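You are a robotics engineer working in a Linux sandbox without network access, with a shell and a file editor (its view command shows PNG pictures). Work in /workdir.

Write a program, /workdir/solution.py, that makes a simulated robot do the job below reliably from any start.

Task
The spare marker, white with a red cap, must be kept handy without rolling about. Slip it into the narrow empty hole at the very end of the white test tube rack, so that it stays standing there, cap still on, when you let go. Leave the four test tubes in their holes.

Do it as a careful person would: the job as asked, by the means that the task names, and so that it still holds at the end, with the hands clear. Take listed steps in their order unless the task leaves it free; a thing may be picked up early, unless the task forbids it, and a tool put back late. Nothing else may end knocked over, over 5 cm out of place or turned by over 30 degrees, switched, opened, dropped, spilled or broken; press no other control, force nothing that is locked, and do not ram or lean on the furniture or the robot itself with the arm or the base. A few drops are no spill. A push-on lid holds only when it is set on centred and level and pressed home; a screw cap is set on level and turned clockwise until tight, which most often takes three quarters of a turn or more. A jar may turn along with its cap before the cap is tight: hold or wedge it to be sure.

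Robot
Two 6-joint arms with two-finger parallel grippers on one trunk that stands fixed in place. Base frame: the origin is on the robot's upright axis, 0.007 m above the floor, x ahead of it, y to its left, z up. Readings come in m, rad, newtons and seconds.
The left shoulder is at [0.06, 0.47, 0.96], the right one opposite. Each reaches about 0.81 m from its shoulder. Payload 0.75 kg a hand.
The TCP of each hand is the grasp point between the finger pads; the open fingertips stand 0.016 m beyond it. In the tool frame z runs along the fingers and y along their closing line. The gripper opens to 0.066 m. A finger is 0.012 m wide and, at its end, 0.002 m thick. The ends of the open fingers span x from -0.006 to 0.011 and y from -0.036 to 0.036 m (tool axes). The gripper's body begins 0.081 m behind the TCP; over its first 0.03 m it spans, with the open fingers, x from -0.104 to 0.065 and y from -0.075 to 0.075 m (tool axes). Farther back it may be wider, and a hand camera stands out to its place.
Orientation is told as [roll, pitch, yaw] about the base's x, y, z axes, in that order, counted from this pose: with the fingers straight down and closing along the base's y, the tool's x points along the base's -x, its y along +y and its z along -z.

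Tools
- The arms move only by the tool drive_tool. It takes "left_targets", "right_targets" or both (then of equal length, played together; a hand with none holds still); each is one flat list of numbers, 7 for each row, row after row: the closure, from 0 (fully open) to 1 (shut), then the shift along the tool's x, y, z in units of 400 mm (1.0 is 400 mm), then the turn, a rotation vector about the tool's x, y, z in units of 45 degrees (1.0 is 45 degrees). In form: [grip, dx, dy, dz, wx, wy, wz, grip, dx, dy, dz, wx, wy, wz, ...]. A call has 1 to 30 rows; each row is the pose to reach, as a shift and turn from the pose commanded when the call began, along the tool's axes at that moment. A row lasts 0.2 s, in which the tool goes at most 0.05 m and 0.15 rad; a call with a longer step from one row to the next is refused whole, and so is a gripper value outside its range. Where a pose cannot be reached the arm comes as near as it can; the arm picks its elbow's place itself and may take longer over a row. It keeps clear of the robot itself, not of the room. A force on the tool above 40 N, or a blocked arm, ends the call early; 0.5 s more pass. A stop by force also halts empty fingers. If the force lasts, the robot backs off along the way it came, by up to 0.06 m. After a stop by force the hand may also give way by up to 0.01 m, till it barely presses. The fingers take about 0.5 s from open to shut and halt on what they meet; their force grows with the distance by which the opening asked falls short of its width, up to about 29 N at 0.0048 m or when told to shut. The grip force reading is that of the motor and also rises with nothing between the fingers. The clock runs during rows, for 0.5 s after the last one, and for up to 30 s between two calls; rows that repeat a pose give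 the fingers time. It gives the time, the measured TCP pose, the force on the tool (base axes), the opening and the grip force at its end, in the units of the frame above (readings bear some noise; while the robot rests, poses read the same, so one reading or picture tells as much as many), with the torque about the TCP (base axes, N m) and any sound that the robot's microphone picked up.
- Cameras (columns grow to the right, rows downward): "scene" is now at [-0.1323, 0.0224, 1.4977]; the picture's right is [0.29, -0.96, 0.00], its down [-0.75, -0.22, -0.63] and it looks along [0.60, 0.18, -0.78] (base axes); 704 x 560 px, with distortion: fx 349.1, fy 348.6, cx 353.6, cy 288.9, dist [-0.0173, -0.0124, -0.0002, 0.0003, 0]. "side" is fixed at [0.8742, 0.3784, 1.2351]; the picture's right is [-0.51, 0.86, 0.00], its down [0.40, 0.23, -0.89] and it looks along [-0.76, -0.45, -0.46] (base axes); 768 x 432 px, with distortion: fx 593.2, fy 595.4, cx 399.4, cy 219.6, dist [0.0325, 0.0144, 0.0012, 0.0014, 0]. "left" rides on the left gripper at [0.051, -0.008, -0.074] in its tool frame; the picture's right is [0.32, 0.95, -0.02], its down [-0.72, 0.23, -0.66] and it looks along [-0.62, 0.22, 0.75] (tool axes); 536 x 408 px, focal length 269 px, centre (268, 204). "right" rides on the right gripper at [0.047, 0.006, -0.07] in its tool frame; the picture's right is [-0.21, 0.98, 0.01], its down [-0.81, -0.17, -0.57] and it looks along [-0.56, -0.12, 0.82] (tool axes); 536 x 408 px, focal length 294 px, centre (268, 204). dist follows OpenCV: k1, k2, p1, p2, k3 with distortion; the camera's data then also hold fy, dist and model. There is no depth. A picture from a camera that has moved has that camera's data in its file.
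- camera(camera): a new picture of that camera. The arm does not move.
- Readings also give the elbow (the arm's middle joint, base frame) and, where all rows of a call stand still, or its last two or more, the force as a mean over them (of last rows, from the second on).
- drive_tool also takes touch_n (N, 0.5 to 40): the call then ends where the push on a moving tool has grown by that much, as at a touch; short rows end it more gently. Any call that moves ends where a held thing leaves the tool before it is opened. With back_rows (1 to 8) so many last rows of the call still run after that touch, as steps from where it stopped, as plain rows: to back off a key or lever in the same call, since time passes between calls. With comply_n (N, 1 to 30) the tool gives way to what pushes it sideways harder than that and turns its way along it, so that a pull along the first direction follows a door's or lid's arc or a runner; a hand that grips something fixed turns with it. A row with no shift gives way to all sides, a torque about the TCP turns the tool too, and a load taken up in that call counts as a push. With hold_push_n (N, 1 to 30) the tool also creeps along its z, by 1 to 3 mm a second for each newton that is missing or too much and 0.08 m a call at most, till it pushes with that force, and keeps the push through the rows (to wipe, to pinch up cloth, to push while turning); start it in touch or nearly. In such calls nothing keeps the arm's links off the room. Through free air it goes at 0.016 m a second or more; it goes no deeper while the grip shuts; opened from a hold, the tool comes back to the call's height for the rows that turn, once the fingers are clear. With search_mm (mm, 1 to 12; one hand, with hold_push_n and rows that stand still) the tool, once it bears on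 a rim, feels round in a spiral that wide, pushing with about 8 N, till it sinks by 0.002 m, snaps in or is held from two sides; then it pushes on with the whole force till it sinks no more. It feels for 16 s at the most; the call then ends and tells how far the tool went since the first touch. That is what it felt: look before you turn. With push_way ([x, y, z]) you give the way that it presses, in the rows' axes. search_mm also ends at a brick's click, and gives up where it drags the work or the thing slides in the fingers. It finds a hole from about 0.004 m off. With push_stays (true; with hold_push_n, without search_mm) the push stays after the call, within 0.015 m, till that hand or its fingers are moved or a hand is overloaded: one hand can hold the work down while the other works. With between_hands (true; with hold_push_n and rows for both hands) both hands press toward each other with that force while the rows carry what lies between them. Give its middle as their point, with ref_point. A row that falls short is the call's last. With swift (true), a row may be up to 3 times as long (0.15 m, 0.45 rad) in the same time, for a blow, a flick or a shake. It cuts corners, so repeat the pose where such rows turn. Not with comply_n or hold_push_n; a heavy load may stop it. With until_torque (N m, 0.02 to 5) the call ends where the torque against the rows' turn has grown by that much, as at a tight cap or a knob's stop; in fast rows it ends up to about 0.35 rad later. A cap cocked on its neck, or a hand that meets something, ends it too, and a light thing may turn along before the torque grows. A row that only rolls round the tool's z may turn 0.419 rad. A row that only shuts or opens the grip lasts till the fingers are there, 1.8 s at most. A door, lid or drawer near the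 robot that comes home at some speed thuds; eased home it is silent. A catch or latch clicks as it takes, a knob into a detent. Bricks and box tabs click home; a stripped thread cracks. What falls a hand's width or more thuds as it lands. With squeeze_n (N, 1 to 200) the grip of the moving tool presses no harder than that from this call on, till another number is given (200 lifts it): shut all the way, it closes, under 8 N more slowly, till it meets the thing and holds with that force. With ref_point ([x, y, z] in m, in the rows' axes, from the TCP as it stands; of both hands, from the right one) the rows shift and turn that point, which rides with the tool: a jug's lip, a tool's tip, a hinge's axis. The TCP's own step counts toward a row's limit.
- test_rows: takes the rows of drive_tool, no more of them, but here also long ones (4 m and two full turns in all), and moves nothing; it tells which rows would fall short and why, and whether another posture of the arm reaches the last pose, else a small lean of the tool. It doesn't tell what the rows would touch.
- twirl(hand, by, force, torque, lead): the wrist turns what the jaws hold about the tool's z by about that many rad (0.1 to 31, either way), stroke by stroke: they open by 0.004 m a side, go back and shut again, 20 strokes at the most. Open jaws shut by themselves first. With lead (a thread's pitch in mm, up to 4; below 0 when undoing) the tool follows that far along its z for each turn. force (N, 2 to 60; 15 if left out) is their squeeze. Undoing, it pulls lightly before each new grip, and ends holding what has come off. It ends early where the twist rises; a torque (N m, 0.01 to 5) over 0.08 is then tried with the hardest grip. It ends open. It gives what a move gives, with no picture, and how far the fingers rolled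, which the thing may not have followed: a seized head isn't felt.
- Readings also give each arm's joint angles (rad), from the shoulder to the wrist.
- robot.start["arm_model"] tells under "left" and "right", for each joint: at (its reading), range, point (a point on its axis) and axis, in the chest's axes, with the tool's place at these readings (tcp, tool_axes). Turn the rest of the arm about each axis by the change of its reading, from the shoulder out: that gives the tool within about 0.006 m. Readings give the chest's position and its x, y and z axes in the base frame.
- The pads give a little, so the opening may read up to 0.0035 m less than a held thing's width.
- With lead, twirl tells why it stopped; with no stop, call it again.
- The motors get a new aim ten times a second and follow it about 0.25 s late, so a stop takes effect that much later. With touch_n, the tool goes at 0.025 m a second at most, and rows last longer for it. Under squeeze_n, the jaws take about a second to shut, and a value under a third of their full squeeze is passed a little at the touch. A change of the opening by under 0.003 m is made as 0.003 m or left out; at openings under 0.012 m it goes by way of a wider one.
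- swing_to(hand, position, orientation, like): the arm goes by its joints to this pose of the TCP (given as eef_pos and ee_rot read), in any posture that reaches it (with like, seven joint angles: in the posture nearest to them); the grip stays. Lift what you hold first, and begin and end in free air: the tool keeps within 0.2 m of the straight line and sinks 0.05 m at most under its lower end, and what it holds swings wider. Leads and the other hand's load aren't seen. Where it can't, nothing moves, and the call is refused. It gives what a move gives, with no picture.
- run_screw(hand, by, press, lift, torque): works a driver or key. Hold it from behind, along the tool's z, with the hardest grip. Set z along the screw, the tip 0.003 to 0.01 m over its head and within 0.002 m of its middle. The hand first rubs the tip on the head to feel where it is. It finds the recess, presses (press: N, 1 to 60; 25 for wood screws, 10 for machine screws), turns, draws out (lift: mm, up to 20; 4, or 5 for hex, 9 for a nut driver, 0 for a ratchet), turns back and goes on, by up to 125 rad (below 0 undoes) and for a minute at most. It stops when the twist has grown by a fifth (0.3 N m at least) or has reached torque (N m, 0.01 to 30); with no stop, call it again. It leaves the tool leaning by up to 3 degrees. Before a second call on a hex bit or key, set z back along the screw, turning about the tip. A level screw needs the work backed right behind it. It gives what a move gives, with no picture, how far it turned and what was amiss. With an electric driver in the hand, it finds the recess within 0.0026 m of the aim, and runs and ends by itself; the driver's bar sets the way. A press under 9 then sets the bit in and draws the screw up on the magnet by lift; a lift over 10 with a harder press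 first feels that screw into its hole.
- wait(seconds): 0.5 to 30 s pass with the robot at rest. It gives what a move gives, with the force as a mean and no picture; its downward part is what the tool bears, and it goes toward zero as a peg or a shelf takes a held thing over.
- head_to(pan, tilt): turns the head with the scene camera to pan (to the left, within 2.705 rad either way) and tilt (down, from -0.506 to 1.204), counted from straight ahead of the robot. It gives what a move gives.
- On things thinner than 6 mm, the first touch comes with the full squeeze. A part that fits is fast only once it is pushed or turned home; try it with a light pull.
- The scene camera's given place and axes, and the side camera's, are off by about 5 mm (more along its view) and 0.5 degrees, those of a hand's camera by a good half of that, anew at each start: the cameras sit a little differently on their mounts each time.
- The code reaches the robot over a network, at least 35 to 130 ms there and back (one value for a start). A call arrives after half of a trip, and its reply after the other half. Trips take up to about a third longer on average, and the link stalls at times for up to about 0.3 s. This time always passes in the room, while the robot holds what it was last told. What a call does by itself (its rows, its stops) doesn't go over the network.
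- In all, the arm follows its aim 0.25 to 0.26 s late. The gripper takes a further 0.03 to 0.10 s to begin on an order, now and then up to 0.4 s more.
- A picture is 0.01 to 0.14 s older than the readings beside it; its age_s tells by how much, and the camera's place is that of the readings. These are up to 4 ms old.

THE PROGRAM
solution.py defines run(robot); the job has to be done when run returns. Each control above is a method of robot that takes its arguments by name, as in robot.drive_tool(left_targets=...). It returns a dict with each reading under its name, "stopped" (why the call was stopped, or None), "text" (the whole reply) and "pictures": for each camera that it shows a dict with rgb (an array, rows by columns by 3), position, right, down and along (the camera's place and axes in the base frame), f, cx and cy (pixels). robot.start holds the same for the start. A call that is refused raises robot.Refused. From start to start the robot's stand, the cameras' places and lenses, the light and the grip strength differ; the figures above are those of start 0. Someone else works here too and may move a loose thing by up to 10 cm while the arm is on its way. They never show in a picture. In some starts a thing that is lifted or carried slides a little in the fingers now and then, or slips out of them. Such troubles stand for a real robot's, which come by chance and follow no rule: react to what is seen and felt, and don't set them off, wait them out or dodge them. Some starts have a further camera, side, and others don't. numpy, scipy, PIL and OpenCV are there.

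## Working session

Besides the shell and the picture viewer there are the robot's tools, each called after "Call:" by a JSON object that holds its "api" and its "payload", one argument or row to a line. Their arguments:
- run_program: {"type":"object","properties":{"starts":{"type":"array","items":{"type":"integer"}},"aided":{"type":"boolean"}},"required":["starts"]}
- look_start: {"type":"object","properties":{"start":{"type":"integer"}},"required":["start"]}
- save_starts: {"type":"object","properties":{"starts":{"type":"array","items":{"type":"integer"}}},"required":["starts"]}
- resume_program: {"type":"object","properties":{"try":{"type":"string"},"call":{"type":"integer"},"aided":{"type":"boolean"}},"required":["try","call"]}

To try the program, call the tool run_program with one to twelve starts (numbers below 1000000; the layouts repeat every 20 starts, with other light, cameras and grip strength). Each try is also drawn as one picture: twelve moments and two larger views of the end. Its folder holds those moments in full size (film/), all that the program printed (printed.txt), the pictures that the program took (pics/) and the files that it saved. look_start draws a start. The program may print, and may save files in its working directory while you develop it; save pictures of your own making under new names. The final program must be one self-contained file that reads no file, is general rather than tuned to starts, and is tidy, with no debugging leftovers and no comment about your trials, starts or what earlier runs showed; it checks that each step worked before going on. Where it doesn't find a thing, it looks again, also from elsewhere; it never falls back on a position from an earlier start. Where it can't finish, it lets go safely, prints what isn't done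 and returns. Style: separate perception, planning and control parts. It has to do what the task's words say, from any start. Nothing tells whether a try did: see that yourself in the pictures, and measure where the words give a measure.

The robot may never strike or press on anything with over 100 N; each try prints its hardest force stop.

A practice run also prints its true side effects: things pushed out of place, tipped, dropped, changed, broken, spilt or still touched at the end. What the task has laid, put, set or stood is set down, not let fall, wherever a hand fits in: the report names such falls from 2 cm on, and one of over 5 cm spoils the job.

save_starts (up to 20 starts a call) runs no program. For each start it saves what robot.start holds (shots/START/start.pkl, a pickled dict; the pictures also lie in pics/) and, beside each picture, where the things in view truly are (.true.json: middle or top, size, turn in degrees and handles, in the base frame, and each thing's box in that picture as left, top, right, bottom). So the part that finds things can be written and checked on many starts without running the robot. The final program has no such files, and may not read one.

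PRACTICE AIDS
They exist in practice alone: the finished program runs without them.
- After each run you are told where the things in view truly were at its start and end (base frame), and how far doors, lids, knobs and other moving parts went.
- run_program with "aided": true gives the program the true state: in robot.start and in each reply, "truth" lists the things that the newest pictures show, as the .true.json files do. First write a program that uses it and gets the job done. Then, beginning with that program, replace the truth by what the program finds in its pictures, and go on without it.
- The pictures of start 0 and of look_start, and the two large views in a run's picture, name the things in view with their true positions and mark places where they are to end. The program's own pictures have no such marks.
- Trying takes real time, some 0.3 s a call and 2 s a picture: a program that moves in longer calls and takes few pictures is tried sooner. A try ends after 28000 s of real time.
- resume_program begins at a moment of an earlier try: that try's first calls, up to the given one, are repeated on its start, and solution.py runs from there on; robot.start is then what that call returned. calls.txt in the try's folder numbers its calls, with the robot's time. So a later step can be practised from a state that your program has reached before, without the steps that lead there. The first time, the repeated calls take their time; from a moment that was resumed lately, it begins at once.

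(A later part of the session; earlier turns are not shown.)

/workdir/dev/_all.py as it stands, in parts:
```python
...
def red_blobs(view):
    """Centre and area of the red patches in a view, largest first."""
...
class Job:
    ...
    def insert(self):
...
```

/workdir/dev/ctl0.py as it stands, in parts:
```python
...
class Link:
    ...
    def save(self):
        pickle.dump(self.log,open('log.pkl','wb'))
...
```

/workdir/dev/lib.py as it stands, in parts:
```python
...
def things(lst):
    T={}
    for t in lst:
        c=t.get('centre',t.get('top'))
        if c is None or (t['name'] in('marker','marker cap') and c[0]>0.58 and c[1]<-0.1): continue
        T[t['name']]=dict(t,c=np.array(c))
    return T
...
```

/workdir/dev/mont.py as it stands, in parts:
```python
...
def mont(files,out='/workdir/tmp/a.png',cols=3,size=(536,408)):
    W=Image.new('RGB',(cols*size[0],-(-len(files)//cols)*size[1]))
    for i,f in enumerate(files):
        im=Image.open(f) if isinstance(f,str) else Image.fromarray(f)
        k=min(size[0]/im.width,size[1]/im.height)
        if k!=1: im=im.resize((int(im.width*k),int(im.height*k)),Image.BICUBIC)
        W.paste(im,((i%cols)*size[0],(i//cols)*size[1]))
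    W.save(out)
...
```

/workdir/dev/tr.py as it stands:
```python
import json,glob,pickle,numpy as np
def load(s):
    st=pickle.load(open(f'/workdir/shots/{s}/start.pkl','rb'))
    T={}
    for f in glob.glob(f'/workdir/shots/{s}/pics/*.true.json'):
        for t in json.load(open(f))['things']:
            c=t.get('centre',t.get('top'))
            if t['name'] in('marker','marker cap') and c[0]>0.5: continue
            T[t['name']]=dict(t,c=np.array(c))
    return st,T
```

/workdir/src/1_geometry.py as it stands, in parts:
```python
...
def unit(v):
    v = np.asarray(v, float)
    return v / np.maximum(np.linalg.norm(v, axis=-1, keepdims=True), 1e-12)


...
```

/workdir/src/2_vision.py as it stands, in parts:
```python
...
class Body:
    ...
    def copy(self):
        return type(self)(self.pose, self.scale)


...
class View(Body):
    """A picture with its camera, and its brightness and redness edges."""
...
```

```bash
cd /workdir && cat src/5_control.py src/6_task.py
```

```text
# ---------------------------------------------------------------------------
# Control
# ---------------------------------------------------------------------------

FULL_OPENING = 0.066
FINGERS_DOWN = np.diag([-1.0, 1.0, -1.0])
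JOINT_PLAY = np.array([0.002, 0.016, 0.0, 0.0055, 0.0, 0.001, 0.0])
JOINT_SAG = np.array([0.0, 0.008, 0.0, 0.003, 0.0, 0.004, 0.0])


class Link:
    """The robot and its newest readings."""

    def __init__(self, robot):
        self.robot, self.readings = robot, dict(robot.start)

    def call(self, control, **arguments):
        try:
            reply = getattr(self.robot, control)(**arguments)
        except self.robot.Refused as refusal:
            raise Setback(f"{control} was refused: {refusal}") from refusal
        self.readings.update(reply)
        return reply

    def view(self, camera):
        return View(self.call("camera", camera=camera)["pictures"][camera])


class Arm:
    """One arm. Commands are offset by the lag that friction and sag cause in each joint."""

    def __init__(self, link, name):
        self.link, self.name = link, name
        start = link.robot.start
        chest = Pose(np.array(start["chest position"]), np.array(start["chest axes"], float).T)
        self.kinematics = Kinematics(start["arm_model"][name], chest)
        self.camera = self.pose.inverse() @ View(start["pictures"][name]).pose
        self.command = self.pose
        self.closure = 0.0
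        self.sag = JOINT_SAG.copy()

    def _reading(self, key):
        return np.array(self.link.readings[f"{self.name}_{key}"], float)

    @property
    def pose(self):
        axes = Rotation.from_euler("xyz", self._reading("ee_rot")).as_matrix() @ FINGERS_DOWN
        return Pose(self._reading("eef_pos"), axes)

    @property
    def opening(self):
        return float(self._reading("gripper_width"))

    @property
    def holds_marker(self):
        return self.closure == 1.0 and 0.009 < self.opening < 0.021

    def view(self):
        return self.link.view(self.name)

    def _lag(self):
        return wrap(self.kinematics.joints(self.pose) - self.kinematics.joints(self.command))

    def _drive(self, commands):
        steps = [step for a, b in zip([self.command] + commands, commands) for step in a.steps_to(b, 0.045, 0.14)]
        for first in range(0, len(steps), 30):
            chunk, rows = steps[first:first + 30], []
            for step in chunk:
                change = self.command.inverse() @ step
                rows += [self.closure, *(change.p / 0.4), *(rotvec(change.R) / (45 * DEG))]
            reply = self.link.call("drive_tool", **{f"{self.name}_targets": [float(v) for v in rows]})
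            if reply["stopped"]:
                self.command = self.pose
                raise Setback(f"the {self.name} arm was stopped: {reply['stopped']}")
            self.command = chunk[-1]

    def follow(self, path):
        """Take the measured pose along a list of poses."""
        before = last = self.kinematics.joints(self.pose)
        lag, commands = self._lag(), []
        for pose in path:
            joints = self.kinematics.joints(pose)
            move = wrap(joints - last)
            way = np.sign(move) * (np.abs(move) > 0.0025) * (JOINT_PLAY > 0)
            edge = self.sag - way * JOINT_PLAY
            lag = np.where(way * (lag - edge) > 0, edge, lag)
            plain, offset = self.kinematics.pose(joints), self.kinematics.pose(joints - lag)
            commands.append(Pose(pose.p + offset.p - plain.p, offset.R @ plain.R.T @ pose.R))
            last = np.where(way != 0, joints, last)
        self._drive(commands)
        moved = wrap(self.kinematics.joints(self.pose) - before)
        if len(path) > 3:
            sliding = (np.abs(move) > 0.006) & (np.abs(moved) > 0.03)
            self.sag += 0.5 * sliding * (self._lag() + np.sign(move) * JOINT_PLAY - self.sag)

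    def move(self, goal, step=0.02):
        self.follow(self.pose.steps_to(goal, step, 0.08))

    def nudge(self, goal, point, rise=None):
        """One fine step of a point of the tool toward its goal; small errors are only partly undone."""
        pose = self.pose
        error = goal.to_world(point) - pose.to_world(point)
        spin = rotvec(goal.R @ pose.R.T)
        shift = flat(error) * np.interp(np.linalg.norm(flat(error)), (0.0015, 0.006), (0.55, 1.0))
        shift[2] = error[2] if rise is None else rise
        axes = rot(spin * np.interp(np.linalg.norm(spin), (DEG, 3 * DEG), (0.4, 1.0))) @ pose.R
        self.move(Pose(pose.to_world(point) + shift - axes @ point, axes), step=0.008)

    def lower(self, goal, point, step=0.003):
        """Lower a point of the tool to its goal in steps. True if it came to rest on something."""
        shortfall = 0.0
        for _ in range(60):
            height = self.pose.to_world(point)[2]
            left = height - goal.to_world(point)[2]
            if left < 0.001:
                return False
            drop = min(step, max(left, 0.003))
            self.nudge(goal, point, -drop)
            missed = drop - (height - self.pose.to_world(point)[2])
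            if missed > 0.6 * drop and missed + shortfall > 0.004:
                self._drive([self.command.shifted(UP * 0.6 * (missed + shortfall))])
                return True
            shortfall = missed
        raise Setback(f"the {self.name} hand does not come down")

    def set_opening(self, width):
        self.closure = float(np.clip(1 - width / FULL_OPENING, 0, 1))
        self._drive([self.command] * 3)


# ---------------------------------------------------------------------------
# The job
# ---------------------------------------------------------------------------

def levelled(view, rack):
    """The rack as it stands once the camera's lean is taken out."""
    turn = turn_onto(rack.pose.R[:, 2], UP)
    return Rack(Pose(view.pose.p - turn @ view.pose.p, turn) @ rack.pose)


class Watch:
    """Keeps track, by the free hand's camera, of the held marker and the rack."""

    def __init__(self, holder, watcher, held, rack):
        self.holder, self.watcher = holder, watcher
        self.held, self.rack = held, rack.copy()
        self.scale = 1.0
        self.camera_error = None

    @property
    def marker(self):
        return Marker(self.holder.pose @ self.held, self.scale)

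    @property
    def height(self):
        return self.marker.tail[2] - self.rack.hole[2]

    def centred(self, slack=1.0):
        marker = self.marker
        aside = np.abs(self.rack.localise(marker.tail)[:2] - [HOLE_PLACES[-1], 0]).max()
        return aside < 0.0008 * slack and angle_between(marker.axis, UP) < 1.2 * DEG * slack

    def register(self):
        """A picture whose camera is placed by the rack that it shows."""
        view = self.watcher.view()
        seen = find_rack_near(view, self.rack)
        if seen is None or np.linalg.norm(levelled(view, seen).hole - self.rack.hole) > 0.04:
            raise Setback("the rack is not where it was")
        self.camera_error = self.rack.pose @ seen.pose.inverse()
        view.pose = self.camera_error @ view.pose
        return view

    def acquire(self):
        """Find both things afresh in one picture."""
        view = self.register()
        marker = find_marker_near(view, self.marker)
        if marker is None:
            raise Setback("the held marker is not seen")
        self.held = in_hand(self.holder.pose, marker)
        return view

    def triangulate(self, views):
        """Fit the marker and the cameras to pictures from two places, the newest last."""
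        marker, read = self.marker, self.camera_error.inverse() @ views[-1].pose
        fit = Fit({marker: freedom(0.02, (5, 5, 0), 0.02, 0.5), **{view: freedom(0.01, 3) for view in views}})
        fit.align([(view, marker, self.rack) for view in views], (12, 6))
        fit.align([(view, *pair) for view in views for pair in ((marker, self.rack), (self.rack, marker))],
                  (3, 2, 1.5, 1.5))
        if min(clarity(view, marker) for view in views) < CLEAR_MARKER:
            raise Setback("the two views of the marker disagree")
        self.held, self.scale = in_hand(self.holder.pose, marker), marker.scale
        self.camera_error = views[-1].pose @ read.inverse()

    def track(self, sideways=0.0003):
        """Follow both things through a new picture; the fingers fix the marker sideways."""
        if not self.holder.holds_marker:
            raise Setback("the marker has left the fingers")
        view, marker = self.watcher.view(), self.marker
        read = view.pose
        view.pose = self.camera_error @ read
        Fit({view: freedom(0.0005, 0.15), self.rack: freedom((0.003, 0.003, 0), (0, 0, 2))}).align(
            [(view, self.rack, marker)], (4, 3, 2, 1.5, 1.5))
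        slack = freedom((0.004, sideways, 0.006), (sideways / 0.09 / DEG, 3, 0), bloom=0.5)
        Fit({marker: slack}).align([(view, marker, self.rack)], (14, 8, 4, 2, 2))
        if clarity(view, self.rack, marker) < CLEAR_RACK or clarity(view, marker, self.rack) < CLEAR_MARKER:
            raise Setback("lost sight of the marker or the rack")
        self.held = in_hand(self.holder.pose, marker)
        self.camera_error = view.pose @ read.inverse()
        return view


class Job:
    """The steps of the job, each checked before the next."""

    def __init__(self, robot):
        self.link = Link(robot)
        self.arms = [Arm(self.link, "left"), Arm(self.link, "right")]
        self.holder = self.watcher = None
        self.rack = self.held = None

    def park(self, arm):
        bench = self.rack.bench if self.rack else max(a.pose.p[2] for a in self.arms) - SAFE_HEIGHT + 0.02
        goal = park_pose(arm, bench)
        if np.linalg.norm(arm.pose.p - goal.p) > 0.04:
            arm.follow(plan_route(arm, goal, self.rack) if self.rack else arm.kinematics.swing(arm.pose, goal))

    def survey(self):
        """Find the marker and the rack with the head camera."""
        for arm in self.arms:
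            self.park(arm)
        for pan, tilt in ((0.0, 0.92), (0.3, 0.85), (-0.3, 0.85), (0.0, 1.15)):
            self.link.call("head_to", pan=pan, tilt=tilt)
            view = self.link.view("scene")
            marker = find_lying_marker(view)
            rack = marker and find_rack_on_bench(view, marker.tail[2] - MARKER_RADIUS)
            if rack:
                self.rack = Rack(Pose(rack.pose.p, frame(UP, rack.pose.R[:, 0])))
                return marker
        raise Setback("the marker or the rack is not found")

    def inspect_rack(self):
        """Place the rack more exactly and tell its empty end, with a hand camera."""
        for arm, pose in plan_inspections(self.arms, self.rack)[:4]:
            arm.follow(plan_route(arm, pose, self.rack))
            view = arm.view()
            self.park(arm)
            rack = find_rack_near(view, self.rack)
            rack = rack and point_to_empty_end(view, rack)
            if rack:
                self.rack = levelled(view, rack)
                return
        raise Setback("the empty end of the rack is not found")

    def choose_hands(self, marker):
        """Give the marker to the hand with the easier job; returns the finger tilt."""
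        options = []
        for holder, watcher in itertools.permutations(self.arms):
            cost, tilt = plan_grasp(holder, marker, self.rack)
            if np.isfinite(cost):
                held = in_hand(grasp_pose(marker, tilt), marker)
                cost += plan_approach(holder, watcher, held, self.rack).cost
            options.append((cost, tilt, holder, watcher))
        cost, tilt, self.holder, self.watcher = min(options, key=lambda o: o[0])
        if not np.isfinite(cost):
            raise Setback("no hand reaches both the marker and the hole")
        return tilt

    def pick(self, marker, tilt):
        arm = self.holder
        for _ in range(3):
            grasp = grasp_pose(marker, tilt)
            arm.follow(plan_route(arm, grasp.shifted(UP * 0.07 + marker.axis * 0.06), self.rack))
            expected, marker = marker, find_lying_marker(arm.view())
            if marker is None:
                raise Setback("the marker is not where it was")
            if np.linalg.norm(marker.tail - expected.tail) < 0.05:
                break
        arm.set_opening(0.042)
        for _ in range(4):
            grasp = grasp_pose(marker, tilt)
            arm.move(grasp.shifted(UP * 0.028))
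            marker = find_marker_near(arm.view(), marker)
            if marker is None:
                raise Setback("the marker is not where it was")
            grasp = grasp_pose(marker, tilt)
            if np.linalg.norm(flat(grasp.p - arm.pose.p)) < 0.006:
                break
        arm.move(grasp.shifted(UP * 0.01), step=0.008)
        if not arm.lower(grasp.shifted(-UP * 0.015), np.zeros(3)):
            raise Setback("the fingers did not feel the bench")
        arm.set_opening(0.0)
        if not arm.holds_marker:
            raise Setback("the fingers missed the marker")
        self.held = in_hand(grasp, marker)
        arm.move(grasp.shifted(UP * 0.025), step=0.008)
        self.check_grip()

    def check_grip(self):
        """See by the hand's own camera how the marker sits in the fingers."""
        arm = self.holder
        marker = arm.holds_marker and find_marker_near(arm.view(), Marker(arm.pose @ self.held))
        if not marker:
            raise Setback("the marker is not seen in the fingers")
        self.held = in_hand(arm.pose, marker)

    def bring_over_hole(self):
        """Turn the marker upright over the hole and measure where it is from two sides."""
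        holder, watcher, rack = self.holder, self.watcher, self.rack
        approach = plan_approach(holder, watcher, self.held, rack)
        if approach.viewpoints is None:
            raise Setback("the hole cannot be reached with this grip")
        aside = rack.pose.R[:, 0] * 0.01 - heading(approach.azimuth) * 0.025
        near = upright_pose(self.held, rack.hole + UP * (ABOVE_HOLE + 0.01) + aside, approach.azimuth)
        holder.follow(plan_route(holder, near.shifted(2 * aside), rack, self.held))
        self.check_grip()
        holder.move(near)
        watch = Watch(holder, watcher, self.held, rack)
        first, second = approach.viewpoints
        watcher.follow(plan_route(watcher, first, rack))
        watch.acquire()
        holder.move(upright_pose(watch.held, rack.hole + UP * 0.022, approach.azimuth), step=0.008)
        views = [watch.track(sideways=0.004)]
        watcher.move(second)
        views.append(watch.register())
        watch.triangulate(views)
        return watch, approach.azimuth

    def thread(self, watch, direction, depth):
        """Centre the tail over the hole in the plate at this depth and pass it through."""
        def goal(height):
            return upright_pose(watch.held, watch.rack.hole + UP * (height - depth), direction), watch.held.p

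        for _ in range(6):
            self.holder.lower(*goal(0.009), step=0.007)
            for round_ in range(12):
                if watch.centred(1 + round_ / 12) and watch.height + depth > 0.002:
                    watch.track()
                    if watch.centred(1.25 + round_ / 12):
                        break
                self.holder.nudge(*goal(0.007), rise=None if watch.height + depth < 0.004 else 0.0)
            self.holder.lower(*goal(-0.007), step=0.004)
            watch.track()
            if watch.height + depth < -0.004:
                return
        raise Setback("the marker does not go into the hole")

    def insert(self):
        watch, direction = self.bring_over_hole()
        for depth in (0.0, SHELF_DEPTH):
            self.thread(watch, direction, depth)
        floor = upright_pose(watch.held, watch.rack.hole - UP * (HOLE_DEPTH + 0.003), direction)
        self.holder.lower(floor, watch.held.p)
        watch.track()
        self.holder.set_opening(0.032)
        away = UP * 0.7 - heading(direction)
        self.holder.move(self.holder.pose.shifted(UP * 0.006), step=0.008)
        self.holder.move(self.holder.pose.shifted(away * 0.05), step=0.01)
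        self.watcher.view()

    def attempt(self):
        marker = self.survey()
        self.inspect_rack()
        self.pick(marker, self.choose_hands(marker))
        self.insert()
        self.park(self.watcher)
        self.park(self.holder)


def run(robot):
    try:
        Job(robot).attempt()
    except Setback as setback:
        print("Not done:", setback)
```

```bash
cd /workdir && cat dev/hooks.py dev/lib.py dev/build.sh dev/mont.py
```

```text
import pickle, traceback
np.set_printoptions(precision=1, suppress=True, linewidth=200)
_LOG=[]; _OUT=[]
def _say(*a): _OUT.append(f'[{len(_LOG)-1}] '+' '.join(str(x) for x in a))
class _Rec:
    def __init__(s,r): s.r=r; s.start=r.start; s.Refused=r.Refused; _LOG.clear(); _OUT.clear(); _LOG.append(('start',{},r.start))
    def __getattr__(s,n):
        def f(**kw):
            o=getattr(s.r,n)(**kw); _LOG.append((n,kw,o))
            if o.get('stopped'): _say('STOPPED',o['stopped'])
            return o
        return f
def _truth():
    T={}
    for e in _LOG:
        for t in e[2].get('truth') or []:
            c=t.get('centre',t.get('top'))
            if c is None or (t['name'] in('marker','marker cap') and c[0]>0.58 and c[1]<-0.1): continue
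            T[t['name']]=np.array(c)
    return T
def _after(cls,name,fn):
    old=getattr(cls,name)
    def new(self,*a,**k):
        r=old(self,*a,**k); fn(self,r,*a); return r
    setattr(cls,name,new)
def _w(name):
    def f(w,r,*a):
        m=w.marker; R=w.rack.pose.R; e=(m.tail-w.rack.hole)@R*1e3; T=_truth(); s=''
        if T:
            ax=unit(T['marker cap']-T['marker']); t=(T['marker']-T['sixth rack hole']-UP*0.071)
            s=f'ERR {(m.tail+m.axis*0.0625-w.rack.hole-t)@R*1e3} {((m.axis-ax)@R/DEG)[:2]}'
        v=r if isinstance(r,View) else a[0][-1]
        _say(name,e,(m.axis@R/DEG)[:2],f'sc {w.scale:.3f} cl {clarity(v,w.rack,m):.2f} {clarity(v,m,w.rack):.2f}',s)
    return f
for _n in('acquire','triangulate','track'): _after(Watch,_n,_w(_n))
_after(Job,'check_grip',lambda j,r:_say('grip',j.held.p*1e3,j.held.R[:,2]*100,j.holder.opening))
_after(Job,'choose_hands',lambda j,r,*a:_say('holder',j.holder.name))
_after(Arm,'lower',lambda s,r,g,p,*a:_say('lower',r,(s.pose.to_world(p)-g.to_world(p))*1e3,s._reading('wrist_force')))
_si=Setback.__init__
def _sinit(s,*a): _si(s,*a); _say('SETBACK',*a)
Setback.__init__=_sinit
_run=run
def run(robot):
    try: _run(_Rec(robot))
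    finally:
        pickle.dump(_LOG,open('log.pkl','wb')); open('dbg.txt','w').write('\n'.join(_OUT)+'\n')
import glob,os,sys,pickle,json,time
_src=''.join(open(f).read() for f in sorted(glob.glob('/workdir/src/[0-9]_*.py')))
open('/workdir/dev/_all.py','w').write(_src)
from _all import *
from mont import mont
from tr import load
np.set_printoptions(precision=2,suppress=True,linewidth=200)
def true_rack(T):
    t=T['test tube rack']; return Rack(Pose(t['c']+UP*0.0378,frame(UP,heading(t['yaw']*DEG))))
def true_marker(T):
    a=unit(T['marker cap']['c']-T['marker']['c']); return Marker(Pose(T['marker']['c']-a*0.0625,frame(a,UP if abs(a[2])<.7 else [1,0,0])))
def things(lst):
    T={}
    for t in lst:
        c=t.get('centre',t.get('top'))
        if c is None or (t['name'] in('marker','marker cap') and c[0]>0.58 and c[1]<-0.1): continue
        T[t['name']]=dict(t,c=np.array(c))
    return T
def draw(view,bodies,k=3,pad=15,flip=False,gain=150):
    px=np.vstack([Trace(view,b).pixels() for b in bodies])
    lo=np.clip(px.min(0)-pad,0,view.size-30).astype(int); hi=np.clip(px.max(0)+pad,lo+30,view.size).astype(int)
    im=np.clip(view.rgb[lo[1]:hi[1],lo[0]:hi[0]]*gain,0,255).astype(np.uint8)
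    k=max(1,int(620/max(im.shape[:2])))
    im=cv2.resize(im,None,fx=k,fy=k,interpolation=cv2.INTER_CUBIC)
    for b in bodies:
        t=Trace(view,b)
        for p,s in zip(t.pixels(),t.support()):
            q=np.clip((p-lo+0.5)*k-0.5,-1e4,1e4)
            cv2.circle(im,(int(round(q[0])),int(round(q[1]))),1,(0,255,0) if s>0.3 else (0,80,255),-1)
    return im[::-1,::-1].copy() if flip else im
#!/bin/bash
cd /workdir; cat src/[0-9]_*.py > solution.py; [ "$1" = final ] || cat dev/hooks.py $@ >> solution.py; python3 -m py_compile solution.py
import sys
from PIL import Image
def mont(files,out='/workdir/tmp/a.png',cols=3,size=(536,408)):
    W=Image.new('RGB',(cols*size[0],-(-len(files)//cols)*size[1]))
    for i,f in enumerate(files):
        im=Image.open(f) if isinstance(f,str) else Image.fromarray(f)
        k=min(size[0]/im.width,size[1]/im.height)
        if k!=1: im=im.resize((int(im.width*k),int(im.height*k)),Image.BICUBIC)
        W.paste(im,((i%cols)*size[0],(i//cols)*size[1]))
    W.save(out)
if __name__=='__main__': mont(sys.argv[1:])
```

Call:
{"api": "run_program", "payload": {
  "starts": [0,1,2],
  "aided": true
}}

```text
start 0: the program ran to its end; ended at 43 s after 23 calls; force stops 0; side effects: the hand isn't clear of marker red; picture: runs/006_start0/film.png
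truly, at the start (base frame, m): marker middle [0.376, -0.014, 0.8], turned -91.0 degrees; sixth rack hole top [0.491, 0.123, 0.797], turned -87.0 degrees; marker cap middle [0.324, -0.013, 0.8], turned -91.0 degrees; test tube middle [0.488, 0.175, 0.872], turned -87.0 degrees; test tube middle [0.487, 0.201, 0.872], turned -87.0 degrees; test tube middle [0.485, 0.227, 0.872], turned -87.0 degrees; test tube middle [0.484, 0.253, 0.872], turned -87.0 degrees; test tube rack middle [0.488, 0.188, 0.83], turned -87.0 degrees; conical flask middle [0.63, 0.108, 0.865], turned -116.0 degrees; stirring rod middle [0.567, -0.275, 0.796], turned -87.0 degrees; conical flask middle [0.658, -0.128, 0.865], turned -121.0 degrees
truly, at the end (base frame, m): marker middle [0.376, 0.001, 0.8], turned -89.0 degrees; sixth rack hole top [0.491, 0.123, 0.797], turned -87.0 degrees; marker cap middle [0.324, 0.0, 0.8], turned -89.0 degrees; test tube middle [0.488, 0.175, 0.872], turned -87.0 degrees; test tube rack middle [0.488, 0.188, 0.83], turned -87.0 degrees; test tube middle [0.487, 0.201, 0.872], turned -87.0 degrees; test tube middle [0.485, 0.227, 0.872], turned -87.0 degrees; test tube middle [0.484, 0.253, 0.872], turned -87.0 degrees; conical flask middle [0.63, 0.108, 0.865], turned -116.0 degrees; conical flask middle [0.658, -0.128, 0.865], turned -121.0 degrees; stirring rod middle [0.567, -0.275, 0.796], turned -87.0 degrees; conical flask middle [0.744, 0.004, 0.865], turned -117.0 degrees; right glassware cupboard door middle [0.356, -0.108, 0.431], turned to 0.0 degrees (shut 0.0, open 108.0); lab beaker middle [0.646, 0.322, 0.84], turned -24.0 degrees; bottle cap middle [0.688, 0.456, 0.946], turned -79.0 degrees
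truly, parts that move: right glassware cupboard door turns from 0 (shut) to 108 (open) degrees: 0 at the start, 0 to 0 on the way, 0 at the end; left glassware cupboard door turns from 0 (shut) to 108 (open) degrees: 0 at the start, 0 to 0 on the way, 0 at the end
Not done: the right arm was stopped: stopped in row 1 (right hand): the held thing left the tool; the commanded pose is now the measured one

start 1: the program ran to its end; ended at 103 s after 61 calls; force stops 0; side effects: none; picture: runs/006_start1/film.png
truly, at the start (base frame, m): marker middle [0.364, -0.003, 0.8], turned -89.0 degrees; sixth rack hole top [0.48, 0.139, 0.797], turned -89.0 degrees; test tube middle [0.476, 0.269, 0.872], turned -89.0 degrees; test tube middle [0.477, 0.243, 0.872], turned -89.0 degrees; test tube middle [0.478, 0.217, 0.872], turned -89.0 degrees; test tube middle [0.478, 0.191, 0.872], turned -89.0 degrees; marker cap middle [0.312, -0.004, 0.8], turned -89.0 degrees; test tube rack middle [0.478, 0.204, 0.83], turned -89.0 degrees; bottle cap middle [0.664, 0.48, 0.946], turned -66.0 degrees; stirring rod middle [0.541, -0.276, 0.796], turned -120.0 degrees; lab beaker middle [0.663, 0.224, 0.84], turned -76.0 degrees; conical flask middle [0.663, -0.134, 0.865], turned -104.0 degrees; bottle cap middle [0.622, 0.574, 0.946], turned -97.0 degrees; sample bottle middle [0.664, 0.48, 0.872], turned -66.0 degrees; sample bottle middle [0.622, 0.574, 0.872], turned -97.0 degrees; lab beaker middle [0.725, 0.393, 0.84], turned -64.0 degrees
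truly, at the end (base frame, m): marker middle [0.482, 0.139, 0.859], turned 89.0 degrees; sixth rack hole top [0.48, 0.139, 0.797], turned -88.0 degrees; test tube middle [0.476, 0.269, 0.872], turned -88.0 degrees; test tube middle [0.477, 0.243, 0.872], turned -88.0 degrees; test tube middle [0.478, 0.217, 0.872], turned -88.0 degrees; test tube middle [0.479, 0.191, 0.872], turned -88.0 degrees; marker cap middle [0.482, 0.139, 0.912], turned 89.0 degrees; test tube rack middle [0.478, 0.204, 0.83], turned -88.0 degrees; stirring rod middle [0.541, -0.276, 0.796], turned -120.0 degrees; bottle cap middle [0.664, 0.48, 0.946], turned -66.0 degrees; sample bottle middle [0.664, 0.48, 0.872], turned -66.0 degrees; lab beaker middle [0.663, 0.224, 0.84], turned -76.0 degrees
truly, parts that move: right glassware cupboard door turns from 0 (shut) to 108 (open) degrees: 0 at the start, 0 to 0 on the way, 0 at the end; left glassware cupboard door turns from 0 (shut) to 108 (open) degrees: 0 at the start, 0 to 0 on the way, 0 at the end

start 2: the program ran to its end; ended at 72 s after 35 calls; force stops 0; side effects: marker red/cap came off; marker red is still touched; marker red/cap is still touched; picture: runs/006_start2/film.png
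truly, at the start (base frame, m): marker middle [0.345, -0.052, 0.806], turned -83.0 degrees; sixth rack hole top [0.428, 0.097, 0.803], turned -91.0 degrees; test tube middle [0.429, 0.149, 0.878], turned -91.0 degrees; test tube middle [0.43, 0.175, 0.878], turned -91.0 degrees; test tube middle [0.431, 0.201, 0.878], turned -91.0 degrees; test tube middle [0.431, 0.227, 0.878], turned -91.0 degrees; marker cap middle [0.293, -0.058, 0.806], turned -83.0 degrees; test tube rack middle [0.43, 0.162, 0.836], turned -91.0 degrees; conical flask middle [0.585, 0.141, 0.871], turned -20.0 degrees; lab beaker middle [0.556, 0.261, 0.846], turned -138.0 degrees; stirring rod middle [0.587, -0.199, 0.802], turned -67.0 degrees; conical flask middle [0.643, -0.04, 0.871], turned -86.0 degrees; conical flask middle [0.694, -0.139, 0.871], turned -52.0 degrees; bottle cap middle [0.598, 0.452, 0.952], turned -67.0 degrees
truly, at the end (base frame, m): marker middle [0.436, 0.092, 0.938], turned 104.0 degrees; sixth rack hole top [0.428, 0.097, 0.803], turned -91.0 degrees; marker cap middle [0.436, 0.093, 0.994], turned 104.0 degrees; test tube middle [0.429, 0.149, 0.878], turned -91.0 degrees; test tube middle [0.43, 0.175, 0.878], turned -91.0 degrees; test tube middle [0.431, 0.201, 0.878], turned -91.0 degrees; test tube rack middle [0.43, 0.162, 0.836], turned -91.0 degrees; test tube middle [0.431, 0.227, 0.878], turned -91.0 degrees; conical flask middle [0.585, 0.141, 0.871], turned -20.0 degrees; lab beaker middle [0.556, 0.261, 0.846], turned -138.0 degrees; conical flask middle [0.643, -0.04, 0.871], turned -86.0 degrees; stirring rod middle [0.587, -0.199, 0.802], turned -67.0 degrees; conical flask middle [0.694, -0.139, 0.871], turned -52.0 degrees; wash bottle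 middle [0.782, 0.127, 0.896], turned 71.0 degrees; lab beaker middle [0.675, 0.363, 0.846], turned -40.0 degrees; bottle cap middle [0.598, 0.452, 0.952], turned -67.0 degrees
Not done: lost sight of the marker or the rack
```

```bash
cd /workdir && for s in 0 1 2; do echo == $s; cat runs/006_start$s/dbg.txt; done; cut -c1-150 runs/006_start0/calls.txt; ls runs/006_start0 runs/006_start0/pics runs/006_start2/pics
```

```text
== 0
[7] holder right
[19] lower True [-0.4  0.8 12.4] [-3.3 -1.2 13.3]
[22] grip [-81.2   0.4  48.2] [ 90.3  -1.1 -43. ] 0.0145
[23] STOPPED stopped in row 1 (right hand): the held thing left the tool; the commanded pose is now the measured one
[23] SETBACK the right arm was stopped: stopped in row 1 (right hand): the held thing left the tool; the commanded pose is now the measured one
== 1
[7] holder right
[19] lower True [-1.6  0.4 17.2] [-7.  -5.5 12.1]
[22] grip [-75.9   0.8  50.5] [ 90.3  -1.5 -43. ] 0.0139
[25] grip [-76.3   0.7  50.8] [ 90.6  -1.3 -42.4] 0.0139
[28] acquire [38.2 -5.7 52.2] [2.2 3.2] sc 1.000 cl 0.68 0.93 ERR [-1.3 -0.6  1.6] [-1.2 -1.1]
[30] track [ 2.5  0.7 18.5] [1.5 2.2] sc 1.000 cl 0.64 0.93 ERR [1.  1.2 0.9] [0.3 0. ]
[32] triangulate [ 2.2  0.4 18.8] [1.  1.8] sc 0.996 cl 0.70 0.86 ERR [0.2 0.5 1.3] [-0.2 -0.3]
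[34] lower False [ 0.7  1.1 -0.7] [4.5 4.3 5.2]
[36] track [-0.1  0.8  6.3] [0.  0.1] sc 0.996 cl 0.69 0.86 ERR [-0.1 -0.1  1.8] [0.  0.1]
[39] lower False [-1.  -1.1 -5.3] [-2.2 -4.   4.9]
[40] track [  0.7  -0.8 -12.3] [-0.3  0.3] sc 0.996 cl 0.70 0.85 ERR [-0.7 -0.5  1.2] [0.8 0.2]
[43] lower False [-0.4 -0.1 -0.2] [4.  3.  4.8]
[44] track [ -0.1   0.  -38.9] [0.1 0.2] sc 0.996 cl 0.70 0.86 ERR [-0.1 -0.8  1.6] [0.1 0.2]
[47] lower False [-0.3 -0.3  0.9] [3.8 3.1 3.3]
[48] track [  0.2  -0.2 -54.9] [-0.   0.1] sc 0.996 cl 0.70 0.76 ERR [-0.9 -2.   1.6] [1.1 0.1]
[54] lower True [-0.3  1.6  3.8] [3.8 3.8 2.1]
[55] track [ -0.8  -1.1 -69.3] [0.2 0.2] sc 0.996 cl 0.72 0.80 ERR [-0.7 -2.8  2.2] [0.2 0.2]
== 2
[7] holder right
[19] lower True [ 0.2 -0.4 14.3] [-4.8 -7.  13.3]
[22] grip [-78.1   3.9  47.9] [ 90.7  -1.2 -42. ] 0.0139
[24] grip [-75.5  11.1  47.7] [ 90.5  -8.7 -41.7] 0.0137
[27] acquire [43.4 -6.6 47.9] [-0.8  0.2] sc 1.000 cl 0.67 0.89 ERR [-3.6 -5.8  1.4] [-3.6 -3.1]
[29] track [-4.  -1.2 24.8] [4.4 3.3] sc 1.000 cl 0.64 0.92 ERR [-2.7 -4.9  4. ] [1.5 1. ]
[31] triangulate [-4.3 -4.6 28.1] [3.7 3.1] sc 0.977 cl 0.26 0.84 ERR [-3.7 -8.6  7.4] [0.8 0.8]
[34] lower False [-0.1  0.4  0.2] [3.5 0.7 6.2]
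[35] SETBACK lost sight of the marker or the rack
1 2.1 s drive_tool
2 4.9 s drive_tool
3 6.2 s head_to
4 6.2 s camera
5 13.1 s drive_tool
6 13.1 s camera
7 16.0 s drive_tool
8 23.1 s drive_tool
9 23.2 s camera
10 24.6 s drive_tool
11 26.2 s drive_tool
12 26.3 s camera
13 30.3 s drive_tool
14 31.1 s drive_tool
15 31.9 s drive_tool
16 32.6 s drive_tool
17 33.4 s drive_tool
18 34.2 s drive_tool
19 35.0 s drive_tool
20 36.4 s drive_tool
21 37.8 s drive_tool
22 37.8 s camera
23 42.5 s drive_tool
runs/006_start0:
calls.txt
dbg.txt
film
film.png
log.pkl
pics
printed.txt
solution.py

runs/006_start0/pics:
000_left.json
000_left.png
000_right.json
000_right.png
000_scene.json
000_scene.png
000_side.json
000_side.png
005_scene.json
005_scene.png
008_left.json
008_left.png
012_right.json
012_right.png
015_right.json
015_right.png
027_right.json
027_right.png

runs/006_start2/pics:
000_left.json
000_left.png
000_right.json
000_right.png
000_scene.json
000_scene.png
000_side.json
000_side.png
005_scene.json
005_scene.png
008_left.json
008_left.png
012_right.json
012_right.png
015_right.json
015_right.png
027_right.json
027_right.png
030_right.json
030_right.png
034_left.json
034_left.png
037_left.json
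037_left.png
039_left.json
039_left.png
044_left.json
044_left.png
```

View /workdir/runs/006_start2/film.png

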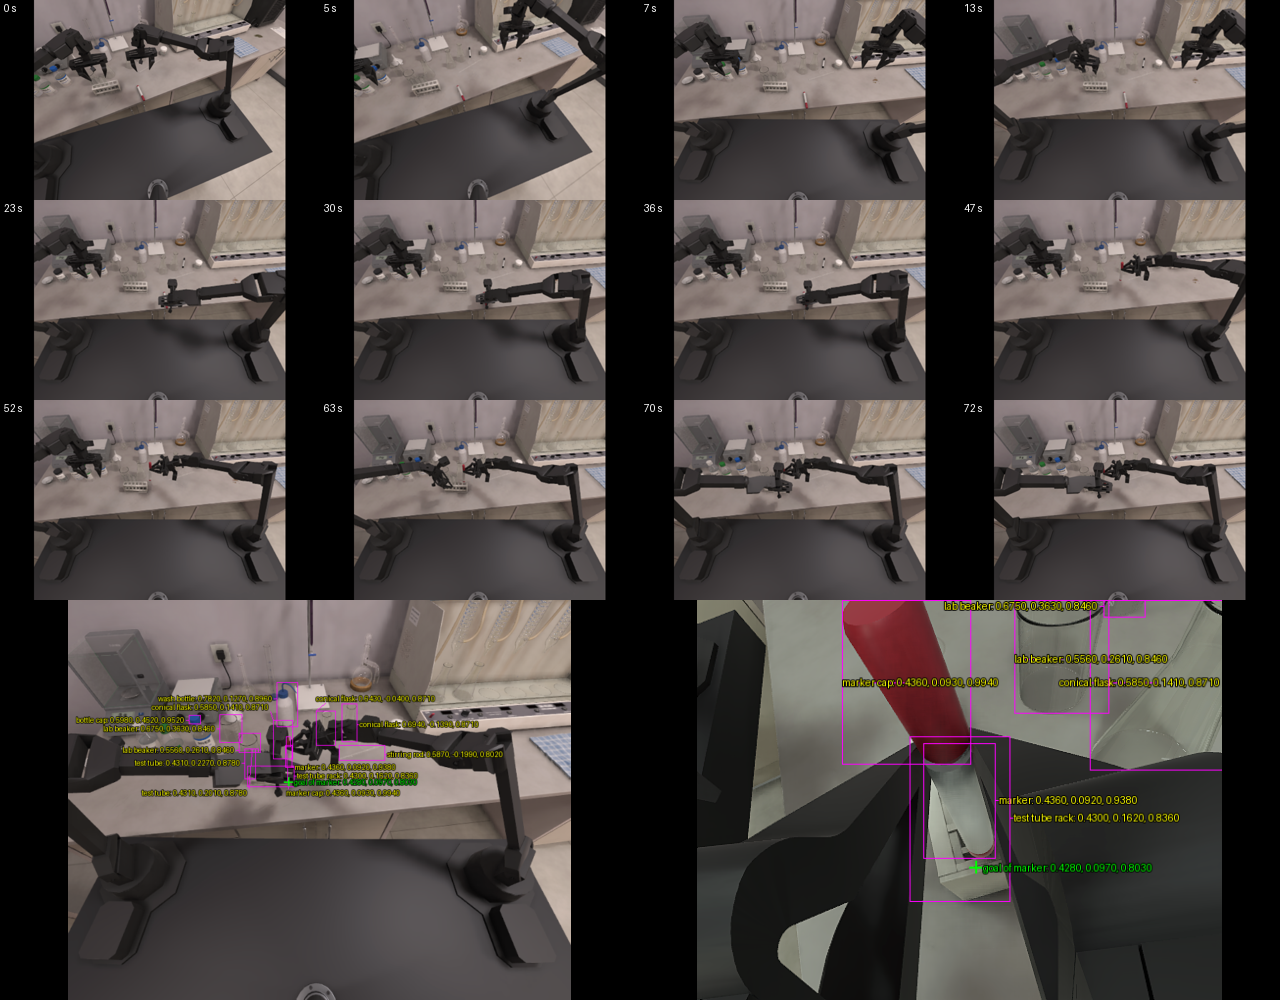

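```bash
cd /workdir && cat > dev/caplog.py <<'E'
import sys; sys.path.insert(0,'/workdir/dev')
from lib import *
for r in sys.argv[1:]:
    L=pickle.load(open(f'/workdir/runs/{r}/log.pkl','rb'))
    print(r)
    for i,(n,kw,o) in enumerate(L):
        T=things(o.get('truth') or [])
        s=''
        if 'marker' in T and 'marker cap' in T:
            d=T['marker cap']['c']-T['marker']['c']; s=f"{T['marker']['c']*1e3} capdist {np.linalg.norm(d)*1e3:.1f} {unit(d)}"
        if n=='drive_tool':
            a='left' if 'left_targets' in kw else 'right'
            s+=f" {a} {np.array(o[a+'_eef_pos'])*1e3} w {o[a+'_gripper_width']} f {o[a+'_finger_force']}"
        if i>=12: print(i,n,s)
E
python3 dev/caplog.py 006_start2 006_start0; python3 dev/mont.py runs/006_start2/pics/{015_right,027_right,030_right,034_left,037_left,039_left}.png
```

```text
006_start2
12 camera [345. -52. 806.] capdist 52.3 [-0.99 -0.11  0.  ]
13 drive_tool [345. -52. 806.] capdist 52.3 [-0.99 -0.11  0.  ] right [319.6 -49.1 830.3] w 0.042 f 0.1
14 drive_tool [345. -52. 806.] capdist 52.3 [-0.99 -0.11  0.  ] right [316.9 -51.3 826.3] w 0.042 f 0.2
15 drive_tool [345. -52. 806.] capdist 52.3 [-0.99 -0.11  0.  ] right [316.3 -52.2 822.3] w 0.042 f 0.0
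16 drive_tool [345. -52. 806.] capdist 52.3 [-0.99 -0.11  0.  ] right [316.8 -52.1 819.5] w 0.0422 f 0.1
17 drive_tool [345. -52. 806.] capdist 52.3 [-0.99 -0.11  0.  ] right [316.8 -51.8 819.5] w 0.0428 f 2.5
18 drive_tool [345. -52. 806.] capdist 52.3 [-0.99 -0.11  0.  ] right [316.8 -51.6 819.5] w 0.0429 f 3.1
19 drive_tool [345. -52. 806.] capdist 52.3 [-0.99 -0.11  0.  ] right [316.8 -51.6 819.4] w 0.0429 f 2.6
20 drive_tool [345. -51. 807.] capdist 52.5 [-0.99 -0.13 -0.02] right [317.7 -51.4 819.1] w 0.0139 f 33.0
21 drive_tool [340. -50. 827.] capdist 52.5 [-0.99 -0.13  0.  ] right [312.9 -50.9 839.2] w 0.0139 f 32.6
22 camera [340. -50. 827.] capdist 52.5 [-0.99 -0.13  0.  ]
23 drive_tool [419. -20. 989.] capdist 56.1 [ 0.02 -0.05  1.  ] right [ 411.   -27.7 1014. ] w 0.0137 f 33.0
24 camera [419. -19. 989.] capdist 57.1 [ 0.02 -0.07  1.  ]
25 drive_tool [424.  51. 983.] capdist 56.2 [ 0.05 -0.05  1.  ] right [ 416.9   42.9 1007.6] w 0.0137 f 32.6
26 drive_tool [424.  51. 983.] capdist 56.2 [ 0.05 -0.05  1.  ] left [352.5 171.2 969.1] w 0.0659 f 0.0
27 camera [424.  51. 983.] capdist 56.2 [ 0.05 -0.05  1.  ]
28 drive_tool [435.  93. 957.] capdist 56.1 [ 0.04 -0.05  1.  ] right [427.2  85.  982. ] w 0.0137 f 32.7
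29 camera [435.  93. 957.] capdist 56.1 [ 0.04 -0.05  1.  ]
30 drive_tool [435.  93. 957.] capdist 56.1 [ 0.04 -0.05  1.  ] left [313.5  87.  966. ] w 0.0659 f 0.1
31 camera [435.  93. 957.] capdist 56.1 [ 0.04 -0.05  1.  ]
32 drive_tool [436.  93. 950.] capdist 56.0 [0. 0. 1.] right [427.1  86.7 975.6] w 0.0137 f 33.1
33 drive_tool [437.  92. 941.] capdist 57.0 [-0.02  0.    1.  ] right [427.9  85.5 967.1] w 0.0137 f 33.2
34 drive_tool [436.  92. 938.] capdist 56.0 [0.   0.02 1.  ] right [427.6  86.3 963.7] w 0.0137 f 33.1
35 camera [436.  92. 938.] capdist 56.0 [0.   0.02 1.  ]
006_start0
12 camera [376. -14. 800.] capdist 52.0 [-1.    0.02  0.  ]
13 drive_tool [376. -14. 800.] capdist 52.0 [-1.    0.02  0.  ] right [336.4  -1.7 825.8] w 0.042 f 0.0
14 drive_tool [376. -14. 800.] capdist 52.0 [-1.    0.02  0.  ] right [336.2  -2.7 821.4] w 0.042 f 0.0
15 drive_tool [376. -14. 800.] capdist 52.0 [-1.    0.02  0.  ] right [335.7  -2.9 816.4] w 0.042 f 0.0
16 drive_tool [376. -14. 800.] capdist 52.0 [-1.    0.02  0.  ] right [335.4  -3.3 814.5] w 0.0418 f 0.2
17 drive_tool [376. -14. 800.] capdist 52.0 [-1.    0.02  0.  ] right [335.3  -2.9 814.4] w 0.0409 f 0.1
18 drive_tool [376. -14. 800.] capdist 52.0 [-1.    0.02  0.  ] right [335.6  -2.  814.3] w 0.0397 f 0.1
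19 drive_tool [376. -14. 800.] capdist 52.0 [-1.    0.02  0.  ] right [335.8  -1.9 814.3] w 0.04 f 0.0
20 drive_tool [377.  -9. 800.] capdist 53.0 [-1.  0.  0.] right [335.2   0.5 813.8] w 0.0139 f 28.8
21 drive_tool [378. -12. 820.] capdist 53.0 [-1.    0.    0.04] right [337.3  -2.5 834.7] w 0.0145 f 0.8
22 camera [377. -13. 814.] capdist 51.8 [-0.98  0.04  0.17]
23 drive_tool [376.   1. 800.] capdist 52.0 [-1.   -0.02  0.  ] right [336.4  -2.8 839.7] w 0.0 f 23.2
```

View /workdir/tmp/a.png

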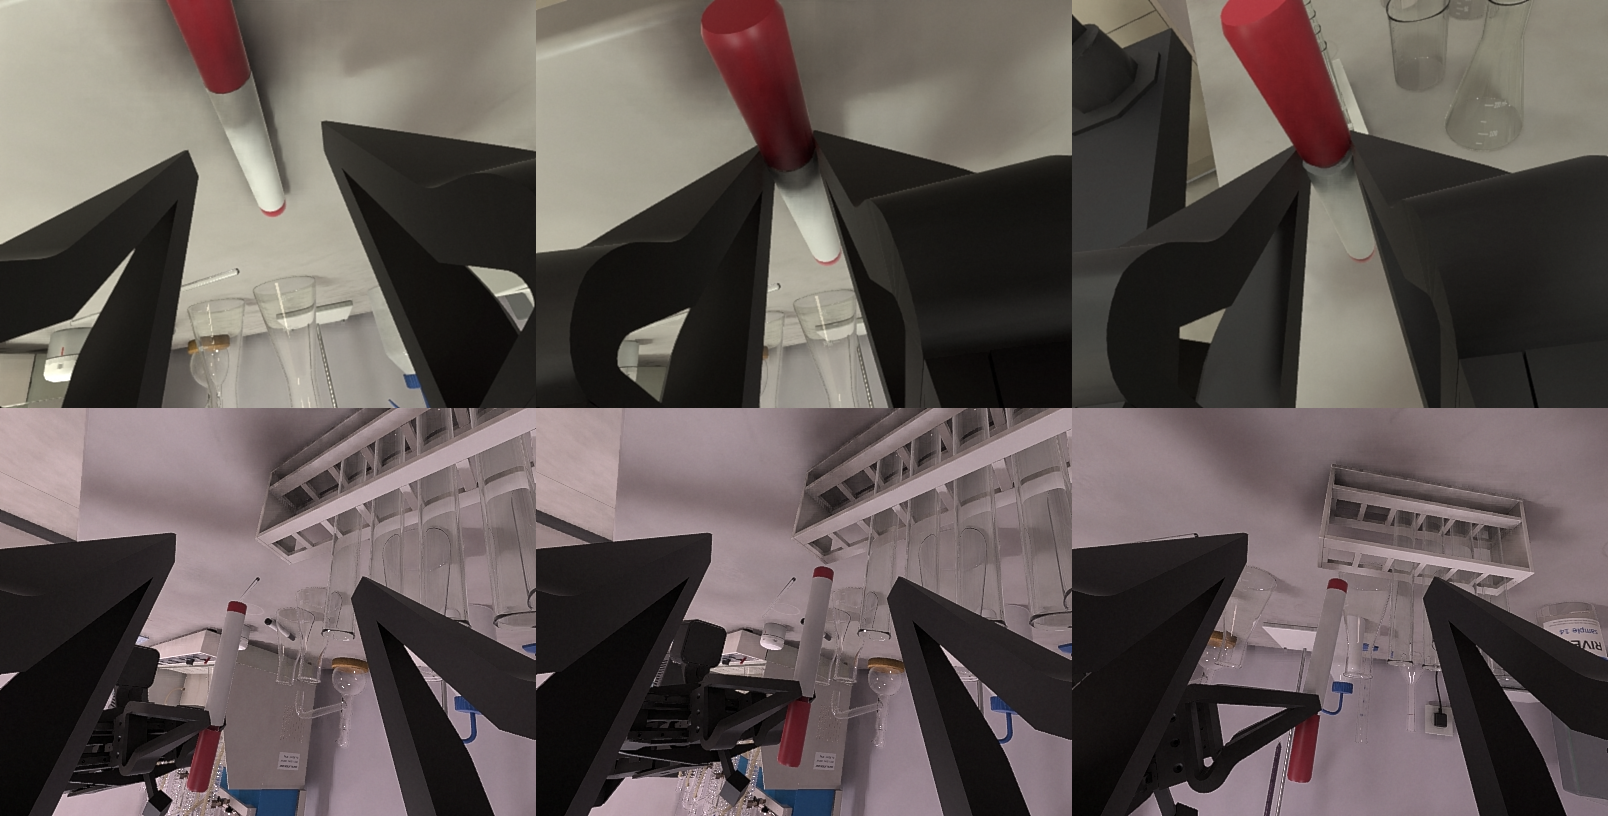

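```bash
cd /workdir && ls runs/006_start1/pics | grep png | tr '\n' ' '; python3 - <<'E'
import sys; sys.path.insert(0,'/workdir/dev')
from lib import *
from PIL import Image
ims=[]
def crop(f,c,r=70,g=2.2):
    im=np.array(Image.open(f).convert('RGB')).astype(float)
    x0,y0=max(0,c[0]-r),max(0,c[1]-int(r*.76))
    im=im[y0:y0+int(2*r*.76),x0:x0+2*r]
    im=(255*(im/255)**(1/g)).astype(np.uint8)[::-1,::-1].copy()
    return im
ims.append(crop('runs/006_start2/pics/037_left.png',(250,290)))
ims.append(crop('runs/006_start2/pics/039_left.png',(230,295)))
ims.append(crop('runs/006_start2/pics/030_right.png',(255,165)))
L=pickle.load(open('runs/006_start1/log.pkl','rb'))
for i in (32,44,55):
    v=View(L[i][2]['pictures']['left']); b=red_blobs(v)[0][0]
    Image.fromarray(L[i][2]['pictures']['left']['rgb']).save('tmp/x.png')
    ims.append(crop('tmp/x.png',(int(b[0])-10,int(b[1])-25)))
mont(ims)
E
```

```text
000_left.png 000_right.png 000_scene.png 000_side.png 005_scene.png 008_left.png 012_right.png 015_right.png 018_right.png 028_right.png 032_right.png 036_left.png 039_left.png 041_left.png 046_left.png 050_left.png 055_left.png 059_left.png 067_left.png 072_left.png 
```

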